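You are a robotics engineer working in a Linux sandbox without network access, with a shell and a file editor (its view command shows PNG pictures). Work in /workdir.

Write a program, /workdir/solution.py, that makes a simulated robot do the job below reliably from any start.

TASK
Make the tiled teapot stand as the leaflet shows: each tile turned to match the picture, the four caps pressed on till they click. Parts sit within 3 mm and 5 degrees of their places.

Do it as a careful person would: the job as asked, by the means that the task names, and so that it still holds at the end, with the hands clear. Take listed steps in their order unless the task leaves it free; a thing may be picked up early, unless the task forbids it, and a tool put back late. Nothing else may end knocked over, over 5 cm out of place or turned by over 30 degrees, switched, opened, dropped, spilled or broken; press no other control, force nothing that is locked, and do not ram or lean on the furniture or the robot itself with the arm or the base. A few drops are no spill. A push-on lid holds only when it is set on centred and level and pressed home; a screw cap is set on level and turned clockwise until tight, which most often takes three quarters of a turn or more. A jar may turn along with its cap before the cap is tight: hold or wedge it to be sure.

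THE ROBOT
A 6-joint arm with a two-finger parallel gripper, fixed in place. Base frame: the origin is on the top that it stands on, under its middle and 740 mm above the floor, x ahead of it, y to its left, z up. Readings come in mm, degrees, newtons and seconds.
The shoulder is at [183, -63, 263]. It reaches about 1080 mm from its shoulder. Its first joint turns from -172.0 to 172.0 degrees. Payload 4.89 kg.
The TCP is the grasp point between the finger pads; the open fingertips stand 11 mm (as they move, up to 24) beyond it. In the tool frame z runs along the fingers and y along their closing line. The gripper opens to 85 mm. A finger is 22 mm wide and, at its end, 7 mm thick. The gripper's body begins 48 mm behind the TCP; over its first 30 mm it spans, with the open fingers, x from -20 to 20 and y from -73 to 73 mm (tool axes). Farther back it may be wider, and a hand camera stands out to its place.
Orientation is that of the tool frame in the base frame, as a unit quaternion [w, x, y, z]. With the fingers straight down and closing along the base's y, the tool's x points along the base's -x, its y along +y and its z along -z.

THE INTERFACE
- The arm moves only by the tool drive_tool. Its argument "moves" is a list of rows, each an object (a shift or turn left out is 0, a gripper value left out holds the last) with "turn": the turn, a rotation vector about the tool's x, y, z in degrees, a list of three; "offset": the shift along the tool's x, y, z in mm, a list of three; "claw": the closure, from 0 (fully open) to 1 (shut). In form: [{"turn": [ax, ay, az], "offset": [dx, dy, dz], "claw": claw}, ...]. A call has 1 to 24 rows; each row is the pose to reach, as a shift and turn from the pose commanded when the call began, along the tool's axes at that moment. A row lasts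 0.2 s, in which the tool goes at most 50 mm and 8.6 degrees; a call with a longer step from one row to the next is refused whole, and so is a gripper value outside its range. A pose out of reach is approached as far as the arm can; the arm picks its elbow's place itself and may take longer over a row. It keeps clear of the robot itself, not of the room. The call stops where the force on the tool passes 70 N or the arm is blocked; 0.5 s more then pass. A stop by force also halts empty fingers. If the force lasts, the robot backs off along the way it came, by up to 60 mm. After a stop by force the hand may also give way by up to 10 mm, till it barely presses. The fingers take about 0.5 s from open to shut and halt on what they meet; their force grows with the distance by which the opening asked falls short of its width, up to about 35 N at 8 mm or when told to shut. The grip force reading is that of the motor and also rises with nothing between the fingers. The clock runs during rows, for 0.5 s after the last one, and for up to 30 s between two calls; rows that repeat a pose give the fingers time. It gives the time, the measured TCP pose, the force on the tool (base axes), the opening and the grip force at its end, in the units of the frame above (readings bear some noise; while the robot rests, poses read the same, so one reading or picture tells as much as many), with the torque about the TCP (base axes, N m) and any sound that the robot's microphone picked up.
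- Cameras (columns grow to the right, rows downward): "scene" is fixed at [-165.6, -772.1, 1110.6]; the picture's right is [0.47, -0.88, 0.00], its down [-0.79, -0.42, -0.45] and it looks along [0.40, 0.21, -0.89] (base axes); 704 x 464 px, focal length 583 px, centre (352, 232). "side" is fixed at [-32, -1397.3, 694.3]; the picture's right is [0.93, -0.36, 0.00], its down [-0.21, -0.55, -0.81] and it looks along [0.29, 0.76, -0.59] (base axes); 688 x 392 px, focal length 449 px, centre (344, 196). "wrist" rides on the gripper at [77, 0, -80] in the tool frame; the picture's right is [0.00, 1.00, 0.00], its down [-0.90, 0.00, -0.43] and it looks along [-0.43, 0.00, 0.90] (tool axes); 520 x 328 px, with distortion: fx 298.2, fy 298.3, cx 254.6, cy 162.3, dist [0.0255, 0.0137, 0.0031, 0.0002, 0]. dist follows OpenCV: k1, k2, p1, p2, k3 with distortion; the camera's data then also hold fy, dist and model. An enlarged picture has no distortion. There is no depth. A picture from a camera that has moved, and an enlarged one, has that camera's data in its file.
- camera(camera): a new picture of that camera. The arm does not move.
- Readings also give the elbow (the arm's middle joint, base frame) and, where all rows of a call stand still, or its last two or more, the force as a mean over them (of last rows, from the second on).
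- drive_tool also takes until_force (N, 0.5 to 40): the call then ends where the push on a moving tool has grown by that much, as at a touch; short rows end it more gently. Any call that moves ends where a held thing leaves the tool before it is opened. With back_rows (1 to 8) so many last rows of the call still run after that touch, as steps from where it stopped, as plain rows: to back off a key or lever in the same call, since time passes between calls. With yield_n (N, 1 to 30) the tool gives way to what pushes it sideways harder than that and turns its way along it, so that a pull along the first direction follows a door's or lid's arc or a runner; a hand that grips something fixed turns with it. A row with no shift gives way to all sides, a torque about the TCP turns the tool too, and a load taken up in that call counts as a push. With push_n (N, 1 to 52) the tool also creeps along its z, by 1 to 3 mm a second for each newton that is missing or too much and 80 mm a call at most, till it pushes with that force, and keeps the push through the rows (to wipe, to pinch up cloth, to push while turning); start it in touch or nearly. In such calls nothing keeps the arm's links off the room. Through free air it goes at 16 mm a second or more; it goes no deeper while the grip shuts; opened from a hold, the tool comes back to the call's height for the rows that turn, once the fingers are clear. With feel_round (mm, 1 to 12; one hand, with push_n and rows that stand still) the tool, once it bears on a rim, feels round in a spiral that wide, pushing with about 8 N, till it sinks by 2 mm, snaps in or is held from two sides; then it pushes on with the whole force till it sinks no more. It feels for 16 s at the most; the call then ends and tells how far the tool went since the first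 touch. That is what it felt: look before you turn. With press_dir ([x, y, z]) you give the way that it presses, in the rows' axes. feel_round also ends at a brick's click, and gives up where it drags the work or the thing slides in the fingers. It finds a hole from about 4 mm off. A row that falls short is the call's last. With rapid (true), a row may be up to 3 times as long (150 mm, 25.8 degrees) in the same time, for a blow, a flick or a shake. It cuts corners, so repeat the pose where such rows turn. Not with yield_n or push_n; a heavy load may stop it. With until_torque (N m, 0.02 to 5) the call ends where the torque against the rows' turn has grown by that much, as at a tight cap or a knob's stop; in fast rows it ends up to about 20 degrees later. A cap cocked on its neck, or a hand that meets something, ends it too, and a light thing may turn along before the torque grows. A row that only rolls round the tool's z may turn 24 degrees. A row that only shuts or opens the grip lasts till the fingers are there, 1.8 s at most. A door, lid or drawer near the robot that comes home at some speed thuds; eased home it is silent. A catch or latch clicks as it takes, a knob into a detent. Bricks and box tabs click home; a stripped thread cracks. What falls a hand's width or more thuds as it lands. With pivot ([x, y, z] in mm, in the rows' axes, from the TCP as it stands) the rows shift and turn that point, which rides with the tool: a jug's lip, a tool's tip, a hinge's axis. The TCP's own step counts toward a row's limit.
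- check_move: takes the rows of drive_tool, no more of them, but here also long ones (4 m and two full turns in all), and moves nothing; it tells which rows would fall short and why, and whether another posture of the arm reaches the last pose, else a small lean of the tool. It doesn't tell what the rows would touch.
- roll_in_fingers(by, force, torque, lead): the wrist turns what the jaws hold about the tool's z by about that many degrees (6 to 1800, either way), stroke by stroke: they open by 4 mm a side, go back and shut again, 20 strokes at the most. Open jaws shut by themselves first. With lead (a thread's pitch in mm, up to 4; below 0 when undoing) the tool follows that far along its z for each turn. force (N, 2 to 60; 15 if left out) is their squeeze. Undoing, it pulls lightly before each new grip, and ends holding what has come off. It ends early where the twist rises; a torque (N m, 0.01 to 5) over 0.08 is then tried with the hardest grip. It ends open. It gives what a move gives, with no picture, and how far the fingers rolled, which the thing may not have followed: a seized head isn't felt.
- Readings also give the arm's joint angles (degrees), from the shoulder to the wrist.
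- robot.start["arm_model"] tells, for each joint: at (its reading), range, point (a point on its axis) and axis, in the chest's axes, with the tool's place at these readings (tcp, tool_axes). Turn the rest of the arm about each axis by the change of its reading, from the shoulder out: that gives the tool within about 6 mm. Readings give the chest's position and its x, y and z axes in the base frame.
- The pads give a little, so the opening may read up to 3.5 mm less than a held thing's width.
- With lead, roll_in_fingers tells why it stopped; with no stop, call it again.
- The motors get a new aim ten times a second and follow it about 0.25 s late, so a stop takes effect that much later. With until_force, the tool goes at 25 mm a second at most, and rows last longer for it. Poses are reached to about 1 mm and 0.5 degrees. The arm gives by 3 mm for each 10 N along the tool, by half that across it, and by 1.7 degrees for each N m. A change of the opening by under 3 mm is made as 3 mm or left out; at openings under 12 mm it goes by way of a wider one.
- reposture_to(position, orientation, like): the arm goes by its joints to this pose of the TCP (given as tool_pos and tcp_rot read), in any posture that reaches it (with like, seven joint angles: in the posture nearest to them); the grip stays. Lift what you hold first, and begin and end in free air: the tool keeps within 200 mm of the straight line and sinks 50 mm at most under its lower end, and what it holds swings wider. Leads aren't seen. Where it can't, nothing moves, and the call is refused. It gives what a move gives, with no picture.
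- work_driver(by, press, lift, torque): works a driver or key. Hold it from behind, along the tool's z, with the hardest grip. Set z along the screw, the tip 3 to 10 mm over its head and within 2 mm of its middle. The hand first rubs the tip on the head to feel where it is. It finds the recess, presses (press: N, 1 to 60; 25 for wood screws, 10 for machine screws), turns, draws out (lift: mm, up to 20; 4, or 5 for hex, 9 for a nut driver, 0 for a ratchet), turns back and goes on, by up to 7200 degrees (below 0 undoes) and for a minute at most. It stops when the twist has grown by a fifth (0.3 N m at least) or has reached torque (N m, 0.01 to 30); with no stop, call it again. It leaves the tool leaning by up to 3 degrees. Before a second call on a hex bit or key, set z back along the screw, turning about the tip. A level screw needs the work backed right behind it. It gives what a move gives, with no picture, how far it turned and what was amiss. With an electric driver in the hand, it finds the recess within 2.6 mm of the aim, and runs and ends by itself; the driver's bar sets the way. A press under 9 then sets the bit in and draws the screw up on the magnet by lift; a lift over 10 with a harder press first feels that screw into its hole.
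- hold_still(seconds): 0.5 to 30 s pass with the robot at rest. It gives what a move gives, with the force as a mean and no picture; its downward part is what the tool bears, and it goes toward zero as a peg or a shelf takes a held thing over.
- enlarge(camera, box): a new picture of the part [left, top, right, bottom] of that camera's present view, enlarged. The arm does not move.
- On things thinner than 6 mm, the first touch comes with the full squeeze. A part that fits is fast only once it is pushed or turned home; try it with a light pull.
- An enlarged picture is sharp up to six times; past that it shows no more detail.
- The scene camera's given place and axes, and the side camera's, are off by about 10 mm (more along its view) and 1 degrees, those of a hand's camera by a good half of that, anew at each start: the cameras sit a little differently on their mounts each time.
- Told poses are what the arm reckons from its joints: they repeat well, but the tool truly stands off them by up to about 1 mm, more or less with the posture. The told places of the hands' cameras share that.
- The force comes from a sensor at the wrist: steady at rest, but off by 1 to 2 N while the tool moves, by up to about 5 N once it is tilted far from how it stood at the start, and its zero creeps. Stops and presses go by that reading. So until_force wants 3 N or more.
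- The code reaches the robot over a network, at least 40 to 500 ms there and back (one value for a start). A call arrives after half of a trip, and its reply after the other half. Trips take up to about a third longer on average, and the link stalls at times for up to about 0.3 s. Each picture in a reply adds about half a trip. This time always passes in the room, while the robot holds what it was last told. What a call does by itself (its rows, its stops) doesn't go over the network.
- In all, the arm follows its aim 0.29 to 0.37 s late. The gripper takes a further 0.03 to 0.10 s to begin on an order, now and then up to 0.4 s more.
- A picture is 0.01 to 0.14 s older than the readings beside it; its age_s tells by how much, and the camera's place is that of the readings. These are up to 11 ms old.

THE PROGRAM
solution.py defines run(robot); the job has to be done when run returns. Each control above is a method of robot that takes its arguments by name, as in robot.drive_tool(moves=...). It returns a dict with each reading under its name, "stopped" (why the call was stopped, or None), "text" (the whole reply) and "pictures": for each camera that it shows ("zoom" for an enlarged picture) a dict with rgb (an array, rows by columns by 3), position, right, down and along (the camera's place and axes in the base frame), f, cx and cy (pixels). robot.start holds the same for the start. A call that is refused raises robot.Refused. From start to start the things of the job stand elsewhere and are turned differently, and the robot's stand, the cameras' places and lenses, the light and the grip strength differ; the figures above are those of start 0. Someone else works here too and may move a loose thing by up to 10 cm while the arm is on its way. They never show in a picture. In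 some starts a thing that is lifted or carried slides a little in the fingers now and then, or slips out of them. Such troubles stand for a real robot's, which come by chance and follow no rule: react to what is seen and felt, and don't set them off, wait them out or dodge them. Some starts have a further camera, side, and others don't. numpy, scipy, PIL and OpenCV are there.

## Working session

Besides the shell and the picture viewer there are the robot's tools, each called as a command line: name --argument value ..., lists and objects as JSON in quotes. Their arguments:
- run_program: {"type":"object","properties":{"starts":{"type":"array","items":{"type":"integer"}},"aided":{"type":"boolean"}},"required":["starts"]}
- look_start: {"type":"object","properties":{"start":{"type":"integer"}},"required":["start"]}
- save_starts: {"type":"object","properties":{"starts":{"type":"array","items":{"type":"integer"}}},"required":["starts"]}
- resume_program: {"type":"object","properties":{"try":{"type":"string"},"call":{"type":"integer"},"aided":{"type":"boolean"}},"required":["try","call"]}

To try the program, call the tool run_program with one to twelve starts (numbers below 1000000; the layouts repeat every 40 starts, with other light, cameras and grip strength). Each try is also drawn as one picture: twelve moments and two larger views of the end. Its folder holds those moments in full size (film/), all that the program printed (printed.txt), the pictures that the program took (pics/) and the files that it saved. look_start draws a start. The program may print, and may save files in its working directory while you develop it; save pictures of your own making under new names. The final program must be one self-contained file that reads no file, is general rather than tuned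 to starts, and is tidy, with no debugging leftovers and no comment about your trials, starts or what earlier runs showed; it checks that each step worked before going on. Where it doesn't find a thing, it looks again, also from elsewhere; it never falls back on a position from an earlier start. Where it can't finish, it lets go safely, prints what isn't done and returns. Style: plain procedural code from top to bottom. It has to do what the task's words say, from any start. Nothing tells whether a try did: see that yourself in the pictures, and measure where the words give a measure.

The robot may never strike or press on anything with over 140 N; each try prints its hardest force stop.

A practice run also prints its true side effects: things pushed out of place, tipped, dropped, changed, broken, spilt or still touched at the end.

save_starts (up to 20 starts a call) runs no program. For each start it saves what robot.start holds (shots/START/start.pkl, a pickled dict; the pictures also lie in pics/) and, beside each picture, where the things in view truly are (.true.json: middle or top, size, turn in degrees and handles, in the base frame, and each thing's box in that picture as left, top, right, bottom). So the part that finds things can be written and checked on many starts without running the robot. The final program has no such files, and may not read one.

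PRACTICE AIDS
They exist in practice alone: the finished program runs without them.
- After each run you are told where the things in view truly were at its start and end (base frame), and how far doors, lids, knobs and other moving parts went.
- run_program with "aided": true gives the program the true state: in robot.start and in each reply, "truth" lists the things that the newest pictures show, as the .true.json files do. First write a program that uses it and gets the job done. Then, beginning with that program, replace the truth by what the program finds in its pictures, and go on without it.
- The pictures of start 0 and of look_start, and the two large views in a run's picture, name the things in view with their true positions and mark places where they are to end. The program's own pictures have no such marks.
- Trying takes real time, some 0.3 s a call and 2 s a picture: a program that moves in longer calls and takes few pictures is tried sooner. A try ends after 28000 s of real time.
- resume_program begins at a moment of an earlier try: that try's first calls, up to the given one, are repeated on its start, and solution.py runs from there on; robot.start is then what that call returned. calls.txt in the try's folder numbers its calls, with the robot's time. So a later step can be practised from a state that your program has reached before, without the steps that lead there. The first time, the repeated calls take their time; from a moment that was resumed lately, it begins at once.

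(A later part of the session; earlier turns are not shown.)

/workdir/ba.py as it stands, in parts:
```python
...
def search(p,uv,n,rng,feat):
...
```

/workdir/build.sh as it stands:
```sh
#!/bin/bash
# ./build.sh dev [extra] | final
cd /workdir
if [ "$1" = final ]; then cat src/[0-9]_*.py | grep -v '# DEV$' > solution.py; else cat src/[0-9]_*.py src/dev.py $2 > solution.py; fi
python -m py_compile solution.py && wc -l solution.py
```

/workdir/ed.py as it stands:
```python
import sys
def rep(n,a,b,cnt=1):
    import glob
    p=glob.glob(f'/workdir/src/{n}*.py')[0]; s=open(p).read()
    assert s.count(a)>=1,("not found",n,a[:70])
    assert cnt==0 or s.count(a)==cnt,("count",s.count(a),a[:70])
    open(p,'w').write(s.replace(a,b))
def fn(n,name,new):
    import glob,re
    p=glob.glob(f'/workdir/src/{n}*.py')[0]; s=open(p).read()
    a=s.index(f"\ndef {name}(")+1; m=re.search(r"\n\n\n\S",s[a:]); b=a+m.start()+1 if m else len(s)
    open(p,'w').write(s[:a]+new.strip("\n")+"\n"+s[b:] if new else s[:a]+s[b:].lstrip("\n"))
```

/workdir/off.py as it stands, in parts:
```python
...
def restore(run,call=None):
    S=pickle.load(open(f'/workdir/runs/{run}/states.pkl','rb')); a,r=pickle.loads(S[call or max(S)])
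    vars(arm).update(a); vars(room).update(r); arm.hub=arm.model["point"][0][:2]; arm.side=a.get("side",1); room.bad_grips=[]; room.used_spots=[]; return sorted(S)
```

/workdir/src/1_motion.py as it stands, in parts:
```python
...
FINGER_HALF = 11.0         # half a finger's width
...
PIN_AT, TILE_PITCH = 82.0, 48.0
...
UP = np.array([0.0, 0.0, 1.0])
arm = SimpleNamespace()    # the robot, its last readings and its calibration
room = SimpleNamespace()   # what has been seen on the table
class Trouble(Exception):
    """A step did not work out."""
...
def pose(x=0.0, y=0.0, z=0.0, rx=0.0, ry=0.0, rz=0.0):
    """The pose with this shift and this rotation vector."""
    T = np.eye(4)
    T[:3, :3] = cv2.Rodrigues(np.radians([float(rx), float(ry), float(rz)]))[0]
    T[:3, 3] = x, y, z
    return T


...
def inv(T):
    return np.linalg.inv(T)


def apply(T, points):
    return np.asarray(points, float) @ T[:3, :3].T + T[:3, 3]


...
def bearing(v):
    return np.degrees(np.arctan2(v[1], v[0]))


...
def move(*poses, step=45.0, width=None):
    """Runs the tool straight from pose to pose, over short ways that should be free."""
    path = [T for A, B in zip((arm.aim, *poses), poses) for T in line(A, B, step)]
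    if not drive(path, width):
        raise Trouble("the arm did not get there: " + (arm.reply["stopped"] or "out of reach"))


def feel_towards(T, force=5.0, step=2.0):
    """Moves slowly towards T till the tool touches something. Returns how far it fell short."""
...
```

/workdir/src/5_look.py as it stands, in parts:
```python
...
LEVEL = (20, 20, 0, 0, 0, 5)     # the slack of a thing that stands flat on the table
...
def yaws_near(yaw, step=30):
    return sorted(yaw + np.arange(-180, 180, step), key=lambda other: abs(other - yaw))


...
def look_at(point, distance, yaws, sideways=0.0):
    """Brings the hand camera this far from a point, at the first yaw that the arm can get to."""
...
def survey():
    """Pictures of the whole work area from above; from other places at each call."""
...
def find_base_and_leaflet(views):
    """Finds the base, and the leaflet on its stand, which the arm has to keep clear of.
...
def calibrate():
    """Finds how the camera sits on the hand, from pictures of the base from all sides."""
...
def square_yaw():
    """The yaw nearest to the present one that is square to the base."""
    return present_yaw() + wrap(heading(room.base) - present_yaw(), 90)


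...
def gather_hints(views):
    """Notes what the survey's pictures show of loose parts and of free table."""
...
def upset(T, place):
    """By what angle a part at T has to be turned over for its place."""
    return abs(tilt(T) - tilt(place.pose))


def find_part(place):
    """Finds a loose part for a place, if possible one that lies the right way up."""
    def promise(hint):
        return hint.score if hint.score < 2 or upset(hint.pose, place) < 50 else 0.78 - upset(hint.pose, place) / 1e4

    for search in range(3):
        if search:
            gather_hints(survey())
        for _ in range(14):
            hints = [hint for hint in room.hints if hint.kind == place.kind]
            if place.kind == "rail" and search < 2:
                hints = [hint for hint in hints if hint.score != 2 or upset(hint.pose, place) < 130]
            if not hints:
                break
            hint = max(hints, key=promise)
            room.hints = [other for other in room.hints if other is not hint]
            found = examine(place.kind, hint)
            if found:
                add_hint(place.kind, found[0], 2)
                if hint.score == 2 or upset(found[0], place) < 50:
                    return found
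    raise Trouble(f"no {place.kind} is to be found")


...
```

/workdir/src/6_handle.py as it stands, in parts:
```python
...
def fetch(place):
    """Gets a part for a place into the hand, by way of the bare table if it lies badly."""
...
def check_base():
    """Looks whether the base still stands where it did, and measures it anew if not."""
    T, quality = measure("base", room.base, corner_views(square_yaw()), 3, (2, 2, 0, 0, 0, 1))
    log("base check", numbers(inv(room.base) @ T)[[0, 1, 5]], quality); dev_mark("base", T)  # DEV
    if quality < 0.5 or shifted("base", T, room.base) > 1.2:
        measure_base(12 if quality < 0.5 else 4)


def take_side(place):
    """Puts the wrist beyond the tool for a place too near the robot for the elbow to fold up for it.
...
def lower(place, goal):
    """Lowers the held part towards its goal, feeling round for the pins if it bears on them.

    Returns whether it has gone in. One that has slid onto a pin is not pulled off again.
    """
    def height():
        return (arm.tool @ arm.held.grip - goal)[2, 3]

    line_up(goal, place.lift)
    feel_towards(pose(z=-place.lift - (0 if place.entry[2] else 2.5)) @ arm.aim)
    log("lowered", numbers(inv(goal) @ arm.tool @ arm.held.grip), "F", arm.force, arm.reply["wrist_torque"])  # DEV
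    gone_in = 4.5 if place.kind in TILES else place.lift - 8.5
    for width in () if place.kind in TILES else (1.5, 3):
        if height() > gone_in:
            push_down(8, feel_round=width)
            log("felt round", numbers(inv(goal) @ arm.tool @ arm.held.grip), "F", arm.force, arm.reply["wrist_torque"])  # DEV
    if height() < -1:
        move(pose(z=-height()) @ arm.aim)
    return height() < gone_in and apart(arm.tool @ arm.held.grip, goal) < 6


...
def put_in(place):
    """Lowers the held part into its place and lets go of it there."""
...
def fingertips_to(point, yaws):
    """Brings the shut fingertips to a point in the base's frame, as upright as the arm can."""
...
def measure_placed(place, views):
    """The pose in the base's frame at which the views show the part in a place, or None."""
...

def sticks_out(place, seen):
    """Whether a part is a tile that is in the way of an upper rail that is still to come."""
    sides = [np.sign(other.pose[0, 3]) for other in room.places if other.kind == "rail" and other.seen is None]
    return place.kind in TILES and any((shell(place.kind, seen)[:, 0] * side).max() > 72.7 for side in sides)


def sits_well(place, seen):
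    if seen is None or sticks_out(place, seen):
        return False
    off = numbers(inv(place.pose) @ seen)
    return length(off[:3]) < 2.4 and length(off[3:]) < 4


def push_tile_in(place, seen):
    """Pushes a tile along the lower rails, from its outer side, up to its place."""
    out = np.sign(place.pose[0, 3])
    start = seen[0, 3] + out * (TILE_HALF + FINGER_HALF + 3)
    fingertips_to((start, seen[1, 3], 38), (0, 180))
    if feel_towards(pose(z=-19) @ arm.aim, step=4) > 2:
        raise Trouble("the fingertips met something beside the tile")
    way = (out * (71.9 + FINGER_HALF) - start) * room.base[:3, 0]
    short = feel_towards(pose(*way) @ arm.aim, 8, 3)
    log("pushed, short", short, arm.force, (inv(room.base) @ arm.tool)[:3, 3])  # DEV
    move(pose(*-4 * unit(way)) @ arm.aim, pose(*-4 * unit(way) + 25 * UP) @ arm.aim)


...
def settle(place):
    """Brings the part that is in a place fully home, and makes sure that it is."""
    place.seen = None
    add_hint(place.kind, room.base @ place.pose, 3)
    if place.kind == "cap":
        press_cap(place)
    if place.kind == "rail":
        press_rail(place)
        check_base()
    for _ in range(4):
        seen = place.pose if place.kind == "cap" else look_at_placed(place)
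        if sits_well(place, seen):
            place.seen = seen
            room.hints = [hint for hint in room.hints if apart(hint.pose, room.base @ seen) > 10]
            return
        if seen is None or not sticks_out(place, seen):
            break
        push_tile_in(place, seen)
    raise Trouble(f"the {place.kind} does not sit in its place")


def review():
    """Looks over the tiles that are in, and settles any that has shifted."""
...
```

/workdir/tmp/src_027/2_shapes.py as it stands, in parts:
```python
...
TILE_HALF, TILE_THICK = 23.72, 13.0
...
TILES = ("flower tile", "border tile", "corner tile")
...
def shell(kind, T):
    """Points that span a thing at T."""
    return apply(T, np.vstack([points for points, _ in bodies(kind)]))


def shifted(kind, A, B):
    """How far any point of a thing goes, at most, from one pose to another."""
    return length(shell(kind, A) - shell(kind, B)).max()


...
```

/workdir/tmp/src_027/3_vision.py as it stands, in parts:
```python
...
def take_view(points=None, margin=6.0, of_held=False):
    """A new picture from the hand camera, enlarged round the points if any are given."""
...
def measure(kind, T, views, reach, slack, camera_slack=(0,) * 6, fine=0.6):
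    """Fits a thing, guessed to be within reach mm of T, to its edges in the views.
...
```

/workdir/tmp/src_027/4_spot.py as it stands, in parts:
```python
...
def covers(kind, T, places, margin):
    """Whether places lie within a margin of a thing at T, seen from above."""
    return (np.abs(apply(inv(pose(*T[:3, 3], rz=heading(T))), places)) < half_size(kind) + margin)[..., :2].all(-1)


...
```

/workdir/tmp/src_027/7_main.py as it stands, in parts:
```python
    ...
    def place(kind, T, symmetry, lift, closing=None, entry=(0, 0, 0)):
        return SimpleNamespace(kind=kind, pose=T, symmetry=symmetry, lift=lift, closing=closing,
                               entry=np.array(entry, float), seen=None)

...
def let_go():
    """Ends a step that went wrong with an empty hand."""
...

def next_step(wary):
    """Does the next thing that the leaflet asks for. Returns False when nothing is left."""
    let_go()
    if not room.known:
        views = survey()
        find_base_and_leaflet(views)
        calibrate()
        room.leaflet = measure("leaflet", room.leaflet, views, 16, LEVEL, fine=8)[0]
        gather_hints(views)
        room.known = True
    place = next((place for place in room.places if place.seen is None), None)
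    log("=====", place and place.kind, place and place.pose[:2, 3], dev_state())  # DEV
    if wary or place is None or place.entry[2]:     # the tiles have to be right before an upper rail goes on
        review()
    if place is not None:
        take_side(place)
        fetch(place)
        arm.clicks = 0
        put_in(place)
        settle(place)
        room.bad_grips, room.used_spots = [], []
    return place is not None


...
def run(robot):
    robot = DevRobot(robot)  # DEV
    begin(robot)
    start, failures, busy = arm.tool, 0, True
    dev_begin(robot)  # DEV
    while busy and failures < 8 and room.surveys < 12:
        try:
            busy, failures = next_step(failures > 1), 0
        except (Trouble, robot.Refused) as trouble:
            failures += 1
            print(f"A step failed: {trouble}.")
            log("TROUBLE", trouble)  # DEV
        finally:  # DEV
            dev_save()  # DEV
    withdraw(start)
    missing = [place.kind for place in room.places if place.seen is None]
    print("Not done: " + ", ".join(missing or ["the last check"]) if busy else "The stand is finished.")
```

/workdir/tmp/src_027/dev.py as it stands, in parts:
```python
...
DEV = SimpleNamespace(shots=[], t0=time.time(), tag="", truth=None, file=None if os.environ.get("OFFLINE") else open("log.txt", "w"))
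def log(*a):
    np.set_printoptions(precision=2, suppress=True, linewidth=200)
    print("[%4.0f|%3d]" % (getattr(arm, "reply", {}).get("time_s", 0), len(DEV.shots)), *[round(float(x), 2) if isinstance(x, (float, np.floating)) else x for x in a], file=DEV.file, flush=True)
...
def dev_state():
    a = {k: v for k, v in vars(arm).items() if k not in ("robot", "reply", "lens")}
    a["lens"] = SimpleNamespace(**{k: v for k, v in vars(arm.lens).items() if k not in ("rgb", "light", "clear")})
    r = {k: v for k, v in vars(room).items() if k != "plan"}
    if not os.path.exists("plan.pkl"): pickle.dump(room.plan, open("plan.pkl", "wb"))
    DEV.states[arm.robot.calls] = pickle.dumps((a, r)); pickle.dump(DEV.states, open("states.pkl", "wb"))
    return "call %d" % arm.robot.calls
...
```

```bash
cd /workdir && python - <<'E'
from ed import *
rep(6,'gone_in = 4.5 if place.kind in TILES else place.lift - 8.5','gone_in = place.lift - 8.5 if place.kind == "rail" else 4.5')
E
grep -E '^\[ 41[0-9]\||^\[ 45[0-9]\|' runs/027_start6/log.txt | cut -c1-200; grep -c "check:" runs/027*/log.txt; grep -h "lined up 2" runs/02[5-7]*/log.txt | wc -l;  grep "lined up 2" runs/02[5-7]*/log.txt | cut -c1-100; grep -h "lined up" runs/02[5-7]*/log.txt | wc -l
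```

```text
[ 414| 70] base check [ 0.32 -0.04 -0.  ] 0.98
[ 414| 70] TROUBLE the arm cannot bring the border tile to its place like this
[ 451| 77] base check [ 0.39 -0.16  0.04] 0.94
[ 459| 78] held [-0.07  0.32 -0.27] [0.37 0.06 0.05] at [ 0.53  0.06 16.8 ] q 1.0 w 48.0 | truth off [-0.7  0.2  0.5] yaw 180.0 tilt 0
runs/027_start1/log.txt:0
runs/027_start12/log.txt:0
runs/027_start13/log.txt:0
runs/027_start14/log.txt:0
runs/027_start18/log.txt:0
runs/027_start19/log.txt:0
runs/027_start6/log.txt:0
runs/027_start7/log.txt:58
53
runs/025_start3/log.txt:[ 167| 32] lined up 2 [-0.66 -0.39 -0.61 -0.05]
runs/025_start3/log.txt:[ 240| 47] lined up 2 [-1.03 -0.57 -0.94  0.14]
runs/025_start3/log.txt:[1060|195] lined up 2 [ 0.47 -0.56  0.52 -0.65]
runs/025_start48/log.txt:[ 756|154] lined up 2 [ 0.03 -0.12 -0.05 -0.21]
runs/025_start51/log.txt:[ 519| 87] lined up 2 [-0.19  0.88 -0.19  0.77]
runs/025_start51/log.txt:[ 580| 99] lined up 2 [-0.25  0.76 -0.2   0.75]
runs/025_start51/log.txt:[1542|257] lined up 2 [-0.23  0.33 -0.21  0.35]
runs/026_start10/log.txt:[ 248| 39] lined up 2 [-0.26 -0.31 -0.37  0.07]
runs/026_start10/log.txt:[ 960|171] lined up 2 [ 0.47 -0.37  0.36 -0.38]
runs/026_start13/log.txt:[ 709|155] lined up 2 [ 0.35 -1.69  0.22 -1.8 ]
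runs/026_start13/log.txt:[ 718|156] lined up 2 [ 0.49 -0.94  0.51 -0.92]
runs/026_start13/log.txt:[ 749|164] lined up 2 [ 0.02 -1.45 -0.17 -1.61]
runs/026_start13/log.txt:[ 758|165] lined up 2 [ 0.65 -0.95  0.45 -1.12]
runs/026_start13/log.txt:[ 767|166] lined up 2 [-0.01 -1.09 -0.06 -1.13]
runs/026_start13/log.txt:[ 798|171] lined up 2 [ 0.3  -1.28  0.25 -1.32]
runs/026_start13/log.txt:[ 807|172] lined up 2 [ 0.12 -1.39 -0.08 -1.55]
runs/026_start13/log.txt:[ 844|180] lined up 2 [-0.53 -0.24 -0.63 -0.13]
runs/026_start13/log.txt:[ 877|188] lined up 2 [ 0.79 -0.31  0.66 -0.15]
runs/026_start13/log.txt:[1107|235] lined up 2 [0.67 0.1  0.71 0.09]
runs/026_start13/log.txt:[1239|257] lined up 2 [0.55 0.32 0.57 0.31]
runs/026_start4/log.txt:[ 280| 59] lined up 2 [1.11 0.23 1.11 0.17]
runs/026_start4/log.txt:[ 353| 72] lined up 2 [0.6  0.19 0.61 0.17]
runs/026_start4/log.txt:[ 393| 80] lined up 2 [1.12 0.11 1.04 0.05]
runs/026_start4/log.txt:[ 470| 96] lined up 2 [0.93 0.5  0.94 0.48]
runs/026_start5/log.txt:[ 338| 48] lined up 2 [ 0.08  0.01 -0.08  0.11]
runs/026_start5/log.txt:[1246|207] lined up 2 [ 0.77  0.19  0.54 -0.06]
runs/027_start1/log.txt:[ 556|107] lined up 2 [ 0.91 -0.52  0.79 -0.31]
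runs/027_start12/log.txt:[ 184| 39] lined up 2 [ 0.62  0.39  0.57 -0.04]
runs/027_start12/log.txt:[ 778|157] lined up 2 [-0.81  0.19 -0.8   0.2 ]
runs/027_start12/log.txt:[1049|205] lined up 2 [ 0.56 -0.54  0.53 -0.51]
runs/027_start12/log.txt:[1446|267] lined up 2 [ 0.22 -0.01  0.46 -0.08]
runs/027_start12/log.txt:[1534|277] lined up 2 [ 0.8  -0.33  0.84 -0.25]
runs/027_start13/log.txt:[ 220| 47] lined up 2 [ 0.52 -0.84  0.51  0.02]
runs/027_start13/log.txt:[ 471| 89] lined up 2 [ 0.31 -0.28  0.43 -0.42]
runs/027_start18/log.txt:[ 304| 57] lined up 2 [-0.49 -0.21 -0.46 -0.55]
runs/027_start18/log.txt:[ 488| 86] lined up 2 [ 0.21 -0.    0.31  0.1 ]
runs/027_start18/log.txt:[ 637|113] lined up 2 [ 0.52 -0.03  0.67 -0.19]
runs/027_start18/log.txt:[ 783|135] lined up 2 [ 0.33 -0.78  0.2  -0.65]
runs/027_start18/log.txt:[ 792|136] lined up 2 [ 0.55 -0.75  0.55 -0.75]
runs/027_start18/log.txt:[ 841|144] lined up 2 [ 0.42 -0.17  0.47 -0.12]
runs/027_start19/log.txt:[ 227| 46] lined up 2 [-0.26 -0.13 -0.35 -0.86]
runs/027_start19/log.txt:[ 277| 54] lined up 2 [-0.07 -0.82 -0.16 -0.68]
runs/027_start19/log.txt:[ 507| 96] lined up 2 [-0.16 -0.34 -0.18 -0.3 ]
runs/027_start6/log.txt:[ 201| 38] lined up 2 [ 1.01 -0.24  1.03 -0.54]
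runs/027_start6/log.txt:[ 268| 47] lined up 2 [ 1.13 -0.43  1.08  0.05]
runs/027_start6/log.txt:[ 464| 78] lined up 2 [ 1.15 -0.1   1.2  -0.05]
runs/027_start6/log.txt:[ 506| 85] lined up 2 [0.69 0.26 0.56 0.13]
runs/027_start6/log.txt:[ 545| 92] lined up 2 [ 0.86 -0.26  0.76 -0.16]
runs/027_start6/log.txt:[ 667|114] lined up 2 [ 0.51 -0.48  0.7  -0.29]
runs/027_start6/log.txt:[ 751|128] lined up 2 [1.27 0.39 1.38 0.28]
runs/027_start6/log.txt:[ 868|148] lined up 2 [ 1.33 -0.47  1.46 -0.48]
runs/027_start7/log.txt:[ 784|132] lined up 2 [ 0.44 -0.02  0.44  0.05]
runs/027_start7/log.txt:[ 828|140] lined up 2 [ 0.74 -0.09  0.74 -0.29]
279
```

```bash
cd /workdir && ./lg 027_start7 398 850 | sed 's/| truth.*//' | grep -e placed -e lowered -e "lined" -e held -e "base check" -e ===== | cut -c1-150; ./lg 027_start7 0 245 | cut -c1-200
```

```text
[ 398| 67] placed rail [-0.02 -0.08 -0. ] [ 0. 0. -0.06] q 0.89
[ 398| 67] ===== rail [ 0. 82.] call 260
[ 423| 71] !! stopped in row 7: the held thing left the tool; the commanded pose is now the measured one
[ 423| 71] TROUBLE the arm did not get there: stopped in row 7: the held thing left the tool; the commanded pose is now the measured one
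[ 424| 71] ===== rail [ 0. 82.] call 277
[ 445| 76] held [-0.02 0.42 -0.15] [ 0.18 -0.15 0. ] at [-25.23 -0.15 19.45] q 0.77 w 18.0 
[ 449| 77] base check [ 0.46 -0.19 0.14] 0.91
[ 453| 78] held [-0. 0.67 0.1 ] [-0.2 -0.02 -0. ] at [-25.44 -0.17 19.45] q 0.9 w 18.0 
[ 454| 78] lined up 0 [-0.32 -0.15 0.11 -0.5 ]
[ 458| 78] lowered [ 0.11 -0.33 1.17 0.13 -0.15 -0.17] F [-0.9 0.2 0.8] [-0.03, -0.12, -0.02]
[ 476| 79] base check [-0.97 -0.11 -0. ] 0.66
[ 486| 80] placed rail [-0.14 -0.07 0.03] [ 0. 0. -0.01] q 0.91
[ 486| 80] ===== flower tile [0. 0.] call 319
[ 507| 85] base check [0.17 0.58 0.14] 0.76
[ 510| 86] held [-0.09 -0.23 -0.04] [-0.42 -0.23 -0.14] at [-0.28 -0.23 16.9 ] q 0.94 w 48.0 
[ 512| 86] lined up 0 [-0.12 0.52 -0.12 0.45]
[ 515| 86] lowered [-0.36 0.04 0.51 -0.1 -0.18 -0.06] F [-0.6 0.1 2.1] [-0.01, -0.13, -0.02]
[ 519| 87] placed flower tile [-0.18 0.52 -0.01] [ 0.04 -0.12 -0.12] q 0.94
[ 519| 87] ===== border tile [ 0. 48.] call 347
[ 552| 92] base check [-0.09 0.01 0.11] 0.86
[ 560| 93] held [-6.79 -9.8 -0.06] [ 1.56 0.33 -2.43] at [ 0.95 0.33 14.74] q 0.3 w 48.0 
[ 560| 93] held [ -4.92 -11.43 0.86] [ 0.84 -0.07 -1.74] at [ 0.23 -0.07 15.43] q 0.3 w 48.0 
[ 560| 93] held [0.04 6.67 0.07] [ 0.53 -0.24 9.09] at [-0.08 -0.24 26.26] q 0.98 w 48.0 
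[ 562| 93] lined up 0 [-0.06 -0.55 -0.06 -0.56]
[ 563| 93] !! stopped in row 6: the held thing left the tool; the commanded pose is now the measured one
[ 563| 93] TROUBLE the arm did not get there: stopped in row 6: the held thing left the tool; the commanded pose is now the measured one
[ 565| 93] ===== border tile [ 0. 48.] call 374
[ 584| 98] base check [0.25 0.12 0. ] 0.84
[ 586| 98] !! stopped in row 5: the held thing left the tool; the commanded pose is now the measured one
[ 586| 98] TROUBLE the arm stopped on its way: stopped in row 5: the held thing left the tool; the commanded pose is now the measured one
[ 588| 98] ===== border tile [ 0. 48.] call 396
[ 591| 99] base check [ 0.34 -0.12 -0.03] 0.89
[ 601|101] placed flower tile [-0.64 -1.32 -0.14] [ 0.38 -0.27 0.82] q 0.84
[ 633|107] base check [0.33 0.23 0.02] 0.9
[ 636|108] held [-0.08 0.14 -0.1 ] [ 0.4 -0.23 -0.18] at [ 0.51 -0.23 17.15] q 1.0 w 48.0 
[ 637|108] lined up 0 [ 0.01 -0.15 0.01 0.01]
[ 640|108] lowered [-0.27 0.25 0.25 -0.05 0.02 -0.14] F [0. 0.2 1.4] [-0.05, -0.02, 0.0]
[ 645|109] placed border tile [-0.17 1.07 0.03] [ 0.13 -0.06 -0.19] q 1.0
[ 645|109] ===== border tile [ -0. -48.] call 439
[ 702|118] base check [-1.53 1.53 1.19] 0.59
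[ 725|123] held [ -2.28 -18.18 -1.75] [-2.3 0.31 2.31] at [-2.24 0.31 19.75] q 0.3 w 48.0 
[ 725|123] held [-0.09 0.67 0.02] [ 0. -0.23 4.81] at [ 0.06 -0.23 22.24] q 1.0 w 48.0 
[ 726|123] lined up 0 [-0.22 -0.15 -0.22 0.05]
[ 728|123] lowered [-0.3 -0.2 13.36 0.05 0.11 0.17] F [-0.4 0.3 4. ] [0.1, 0.05, -0.01]
[ 731|124] held [-0.01 0.05 -0. ] [-0.01 -0. 0.02] at [ 0.06 -0.24 22.26] q 1.0 w 48.0 
[ 733|124] lined up 0 [-0.05 -0.12 -0.05 -0.09]
[ 734|124] lowered [-0. 0.3 12.84 -0.09 0.21 0.02] F [-1.1 -0.1 1.6] [0.06, -0.13, -0.02]
[ 737|125] held [-0.01 0.22 0. ] [ 0.02 0. -0.03] at [ 0.07 -0.24 22.23] q 1.0 w 48.0 
[ 739|125] lined up 0 [ 0.54 -0.27 0.54 -0.25]
[ 740|125] lowered [ 0.31 0.11 13.27 -0.21 0.14 0.02] F [-0.5 0.2 -0.4] [-0.03, -0.06, 0.0]
[ 767|130] held [-0.06 -0.25 0.01] [-0.01 0. -0.04] at [ 0.06 -0.23 22.19] q 1.0 w 48.0 
[ 769|130] lined up 0 [ 0.04 -0.07 0.04 -0. ]
[ 770|130] lowered [ 0.12 0.22 12.91 -0.13 0.14 0.06] F [ 0.1 -0.1 0.5] [-0.06, -0.03, 0.0]
[ 773|131] held [0.01 0.03 0. ] [ 0.01 -0. -0.01] at [ 0.07 -0.23 22.19] q 1.0 w 48.0 
[ 775|131] lined up 0 [ 0.54 0.12 0.53 -0.06]
[ 776|131] lowered [ 0.24 0.45 13.62 -0.24 0.13 -0.16] F [-0.5 0.2 1.7] [0.06, -0.05, -0.01]
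[ 779|132] held [-0. 0. 0.] [-0. -0. 0.] at [ 0.07 -0.23 22.19] q 1.0 w 48.0 
[ 784|132] lined up 2 [ 0.44 -0.02 0.44 0.05]
[ 785|132] lowered [-0.03 0.31 13.22 0.1 -0.1 0.06] F [-0.5 0.6 0.4] [0.0, -0.06, 0.01]
[ 802|134] ===== border tile [ -0. -48.] call 549
[ 822|139] base check [-0.26 0.29 0.04] 0.72
[ 824|140] held [ 0.04 -0.32 -0.02] [-0.03 -0.25 0.07] at [ 0.46 -0.25 17.25] q 1.0 w 48.0 
[ 828|140] lined up 2 [ 0.74 -0.09 0.74 -0.29]
[ 831|140] lowered [ 0.52 0.53 0.25 0.08 -0.32 -0.17] F [-0.2 0. 0.7] [-0.03, -0.07, -0.03]
[ 836|141] placed border tile [ 0.45 -0.62 0. ] [ 0.05 0.14 -0.22] q 1.0
[ 836|141] ===== border tile [48. 0.] call 579
[ 65| 13] base [(0.86, 0.29)] [414.65 21.08 0. 0. 0. 45.85]
[ 65| 13] leaflet [(0.68, 0.38)] [542.51 180.29 6. 0. 0. 45.84]
[ 109| 25] calibrated [409.16 14.15 0. 0. 0. 44.33] 0.21 [-13.47 -1.49 5.65 -0.44 0.21 -0.38] 12
[ 109| 25] TROUBLE the pictures of the base do not agree
[ 183| 38] base [(0.85, 0.4)] [362.7 -56.67 0. 0. 0. 44.7 ]
[ 242| 50] calibrated [352.12 -52.21 0. 0. 0. 44.81] 0.79 [-5.55 5.28 8.76 -0.37 0.12 -0.26] 12
[ 242| 50] calibrated [352.4 -52.15 0. 0. 0. 44.75] 0.79 [-5.61 5.11 8.76 -0.37 0.12 -0.26] 4
[ 242| 50] ===== rail [ 0. -82.] call 183
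```

```bash
cd /workdir && cat > t9.py <<'E'
import glob,re
import numpy as np
for f in sorted(glob.glob('runs/02[4-7]_*/log.txt')):
    out=[]; cur=None
    n=lambda s:[float(x) for x in re.findall(r'-?\d+\.?\d*',s)]
    for l in open(f):
        b=l[10:]
        m=re.search(r'===== (\w+)',l)
        if m:
            kind=m.group(1); cur=n(b)[:2]
            if kind in('flower','border','corner'): out.append('|'+kind[0])
            continue
        if cur is None or kind not in('flower','border','corner'): continue
        if b.startswith(' lowered') and n(b)[2]>4.5: out.append('X')
        if b.startswith(' placed '+kind) and abs(cur[1])<1: v=n(b); out.append('%.1f'%(v[1]+np.sign(v[1])*abs(v[5])*0.414))
        if b.startswith(' pushed'): out.append('p')
    print(f[5:16],''.join(out))
E
python t9.py
```

```text
024_start17 
025_start3/ |f-0.1|b|b|b|b0.1|b-0.3|cp|cp|cp|cp
025_start48 |f|f0.4|b|b|b0.3|b|b0.2|cp|cp|cp|cXp
025_start51 |f0.4|b|b|b0.9p0.8|b|b0.2|cp|cp|cp|cp
026_start10 |f0.0|b|b|b|b0.2|b0.4|cp|cp|cp|cp
026_start13 |f0.1|b|b|bX|bXXXX|b0.1|b0.2|cp|cp|cp|cp
026_start4/ |f0.3|b|b|b0.9p0.9p1.0p0.8|b0.5|cp|cp|cp|cp
026_start5/ |f-0.1|b|bX|b0.5|b-0.1|cp|cp|cp|cp
026_start6/ |f-0.5|b|b|b|b|b|b|b|b
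026_start7/ |f|f|f|f|f|f|f|f
027_start1/ |f-0.4|b|b|b-0.4|b-0.1|cp|cp|cp|cp
027_start12 |f0.8|b|b|b|b|b-0.2|b-0.3|cp|cp|cp|cp
027_start13 |f-0.2|b|b|b-0.1|b-0.1|cp|cp|cp|cp
027_start14 |f-1.2|b|b|bX|b0.1|b-0.3p-0.5|cp|cp|cp|cp
027_start18 |f-0.5|b|bX|b-0.1|b-0.3|cp|cp|cXp|cp
027_start19 |f-0.7|b|bX|b0.1|b0.3|cp|cp|cp|cp
027_start6/ |f0.0|b|b|b|b0.4|b-0.3|cp|cp|cp|cp
027_start7/ |f0.6|b|b|b|bXXXXXX|b|b|b|b1.2-0.90.2|b|b0.3|cp|c|cp|cp|cp
```

```bash
cd /workdir && python - <<'E'
from ed import *
fn(6,'sticks_out','''def sticks_out(place, seen):
    """The directions in which a tile is in the way of an upper rail or a tile that is still to come."""
    ways = []
    for other in room.places if place.kind in TILES else ():
        x, y = (other.pose - place.pose)[:2, 3].round()
        rail, tile = other.kind == "rail" and 0 < abs(x) < 50, x == 0 and abs(y) == TILE_PITCH
        if other.seen is None and (rail or tile):
            way = np.sign((x, 0, 0) if rail else (0, y, 0))
            if ((shell(place.kind, seen) - place.pose[:3, 3]) @ way).max() > (24.7 if rail else 25):
                ways.append(way)
    return ways
''')
fn(6,'push_tile_in','''def push_tile_in(place, seen, extra):
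    """Pushes a tile with the fingertips, from the side on which it sticks out, up to its place."""
    out = sticks_out(place, seen)[0]
    start = seen[:3, 3] * (1, 1, 0) + (TILE_HALF + FINGER_HALF + 3) * out + 38 * UP
    fingertips_to(start, bearing(out) + np.array([0, 180]))
    if feel_towards(pose(z=-19) @ arm.aim, step=4) > 2:
        raise Trouble("the fingertips met something beside the tile")
    distance, out = (seen - place.pose)[:3, 3] @ out + 2.8 + extra, room.base[:3, :3] @ out
    feel_towards(pose(*-distance * out) @ arm.aim, 8, 3)
    log("pushed", distance, arm.force, (inv(room.base) @ arm.tool)[:3, 3])  # DEV
    move(pose(*4 * out) @ arm.aim, pose(*4 * out + 25 * UP) @ arm.aim)
''')
rep(6,'''    for _ in range(4):
        seen = place.pose if''','''    for attempt in range(5):
        seen = place.pose if''')
rep(6,'push_tile_in(place, seen)\n    raise','push_tile_in(place, seen, 0.3 * attempt)\n    raise')
fn(6,'review','''def review(littered):
    """Looks over the tiles, and settles any that has shifted. On a littered stand one may be hidden."""
    DEV.tag = "review"  # DEV
    check_base()
    views = [take_view(shell("base", room.base)) for yaw in square_yaw() + np.array([0, 180])
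             if look_at(apply(room.base, 27 * UP), 250, yaws_near(yaw))]
    for place in (place for place in room.places if place.kind in TILES):
        seen = measure_placed(place, views)
        if sits_well(place, seen):
            place.seen = seen
        elif place.seen is not None and (seen is not None or not littered):
            settle(place)
''')
fn(7,'next_step','''def next_place():
    return next((place for place in room.places if place.seen is None), None)


def next_step(failures):
    """Does the next thing that the leaflet asks for. Returns False when nothing is left."""
    let_go()
    if not room.known:
        views = survey()
        find_base_and_leaflet(views)
        calibrate()
        room.leaflet = measure("leaflet", room.leaflet, views, 16, LEVEL, fine=8)[0]
        gather_hints(views)
        room.known = True
    place = next_place()
    log("=====", place and place.kind, place and place.pose[:2, 3], dev_state())  # DEV
    if failures > 1 or place is None or place.entry[2]:     # the tiles have to be right before an upper rail goes on
        review(littered=failures > 0 and place is not None)
        place = next_place()
    if place is not None:
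        take_side(place)
        fetch(place)
        arm.clicks = 0
        put_in(place)
        settle(place)
        room.bad_grips, room.used_spots = [], []
    return place is not None
''')
rep(7,'next_step(failures > 1)','next_step(failures)')
rep(5,'''    """Finds a loose part for a place, if possible one that lies the right way up."""
    def promise(hint):
        return hint.score if hint.score < 2 or upset(hint.pose, place) < 50 else 0.78 - upset(hint.pose, place) / 1e4
''','''    """Finds a loose part for a place; if possible one that litters the stand or lies the right way up."""
    def suits(T, angle=50):
        return upset(T, place) < angle or covers("base", room.base, T[:3, 3], 20)

    def promise(hint):
        return hint.score if hint.score < 2 or suits(hint.pose) else 0.78 - upset(hint.pose, place) / 1e4
''')
rep(5,'if hint.score != 2 or upset(hint.pose, place) < 130]','if hint.score != 2 or suits(hint.pose, 130)]')
rep(5,'if hint.score == 2 or upset(found[0], place) < 50:','if hint.score == 2 or suits(found[0]):')
E
grep -n "def slot_middle" -A8 src/6_handle.py; grep -h "placed" runs/027_start{6,12,18}/log.txt | awk -F'[][|]' '{print}' | sed 's/  */ /g' | awk '{print}' | sed -n '14,48p' | cut -c1-100
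```

```text
306:def slot_middle(place):
307-    """How far the middle of the gap that a tile goes into lies off its place, along y."""
308-    sides = [other.seen[1, 3] + np.sign(place.pose[1, 3] - other.pose[1, 3]) * half_size(other.kind)[1]
309-             for other in room.places if other.seen is not None
310-             and 1 < abs(other.pose[1, 3] - place.pose[1, 3]) < 50
311-             and abs(other.pose[0, 3] - place.pose[0, 3]) < half_size(other.kind)[0]]
312-    return np.mean(sides) - place.pose[1, 3] if place.kind in TILES and len(sides) == 2 else 0.0
313-
314-
[ 806|137] placed corner tile [18.64 -0.24 0. ] [-0.05 -0.04 0.07] q 1.0
[ 818|138] placed corner tile [ 0.07 -0.43 0.02] [-0.03 -0.01 -0. ] q 1.0
[ 831|141] placed flower tile [ 0.17 -0.14 0.18] [0. 0.19 0.1 ] q 0.94
[ 831|141] placed border tile [0.06 0.12 0.15] [ 0.11 0.26 -0.2 ] q 1.0
[ 831|141] placed border tile [ 0.18 -0.5 0.17] [-0.1 0.21 -0.04] q 1.0
[ 831|141] placed border tile [0.25 0.37 0.14] [0. 0.12 0.12] q 1.0
[ 831|141] placed border tile [-0.06 -0.09 0.37] [ 0.1 -0.07 0.11] q 0.99
[ 831|141] placed corner tile [-0.14 0.9 0.12] [-0.56 0.82 -0.12] q 1.0
[ 831|141] placed corner tile [-0.08 0.33 0.31] [ 0.61 -0.42 0.2 ] q 1.0
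[ 831|141] placed corner tile [ 0.42 -0.69 0.34] [-0.74 0.89 0.04] q 1.0
[ 831|141] placed corner tile [ 0.21 -0.43 0.1 ] [ 0.75 -0.51 0.09] q 1.0
[ 898|150] placed rail [ 0.18 -0.19 0.11] [ 0. 0. -0.05] q 0.99
[ 911|153] placed flower tile [ 0.26 -0.03 0.44] [0.04 0.21 0.12] q 0.94
[ 911|153] placed border tile [0.13 0.19 0.38] [ 0.25 0.45 -0.17] q 1.0
[ 911|153] placed border tile [ 0.24 -0.34 0.36] [-0.26 0.49 -0.07] q 1.0
[ 911|153] placed border tile [0.31 0.48 0.32] [-0. 0.16 0.15] q 1.0
[ 911|153] placed border tile [-0.01 0.02 0.67] [ 0.04 -0.32 0.07] q 0.99
[ 911|153] placed corner tile [0.01 1.06 0.33] [-0.27 0.24 -0.17] q 1.0
[ 911|153] placed corner tile [0.11 0.34 0.65] [ 0.15 -0.1 0.17] q 1.0
[ 911|153] placed corner tile [ 0.52 -0.57 0.61] [-0.65 0.92 0.11] q 1.0
[ 911|153] placed corner tile [ 0.25 -0.27 0.3 ] [ 0.65 -0.36 0.1 ] q 1.0
[ 978|162] placed rail [-0.01 0.18 0.06] [ 0. -0. 0.05] q 0.97
[1548|249] placed flower tile [ 0.19 -0.21 0.42] [0.1 0.05 0.08] q 0.93
[1548|249] placed border tile [ 0.08 -0.05 0.49] [ 0.01 -0.05 -0.21] q 0.98
[1548|249] placed border tile [ 0.23 -0.51 0.45] [ 0.05 -0.16 0.09] q 0.98
[1548|249] placed border tile [0.18 0.34 0.3 ] [ 0.02 0.48 -0.07] q 1.0
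[1548|249] placed border tile [-0.13 -0.22 0.41] [-0.03 0.24 0.06] q 1.0
[1548|249] placed corner tile [0.1 0.96 0.39] [ 0.72 -0.3 0.01] q 0.96
[1548|249] placed corner tile [ 0.08 -0.08 0.52] [-0.56 1.05 0.25] q 1.0
[1548|249] placed corner tile [ 0.15 -0.97 0.46] [ 0.74 -0.55 0.13] q 1.0
[1548|249] placed corner tile [ 0.08 -0.16 0.43] [-0.82 0.69 0.04] q 0.97
[ 223| 45] placed rail [-0.02 0.11 0.09] [0. 0. 0.01] q 0.89
[ 736|147] placed rail [-0.07 0.1 -0.02] [0. 0. 0.] q 0.88
[ 786|158] placed flower tile [-0.44 0.79 0.03] [-0.01 -0.11 -0.02] q 0.94
[ 857|169] placed border tile [-0.05 1.17 0.04] [-0.02 -0.29 0.02] q 1.0
```

```bash
cd /workdir && ./build.sh dev && python -m pyflakes solution.py 2>&1 | head; cat > t9.py <<'E'
from off import *
calls=restore('027_start7',439)
p=room.places[2]
for y in (0.5,-1.2,-1.4,1.5): print(sticks_out(p,pose(0,y)@p.pose))
restore('027_start7',737)
p=room.places[5]
for x,y in ((0,0),(1.2,0),(0,-1.4),(1.5,1.5),(-2,0)): print(sticks_out(p,pose(x,y)@p.pose))
p=room.places[7]
for x,y in ((0,0),(18,0),(0,-1.4),(1.5,1.5),(-2,0)): print(sticks_out(p,pose(x,y)@p.pose))
E
python t9.py
```

```text
1772 solution.py
python3.13: No module named pyflakes
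[]
[]
[array([ 0., -1.,  0.])]
[]
[]
[array([1., 0., 0.])]
[array([ 0., -1.,  0.])]
[array([0., 1., 0.]), array([1., 0., 0.])]
[]
[]
[array([1., 0., 0.])]
[]
[array([1., 0., 0.])]
[]
```

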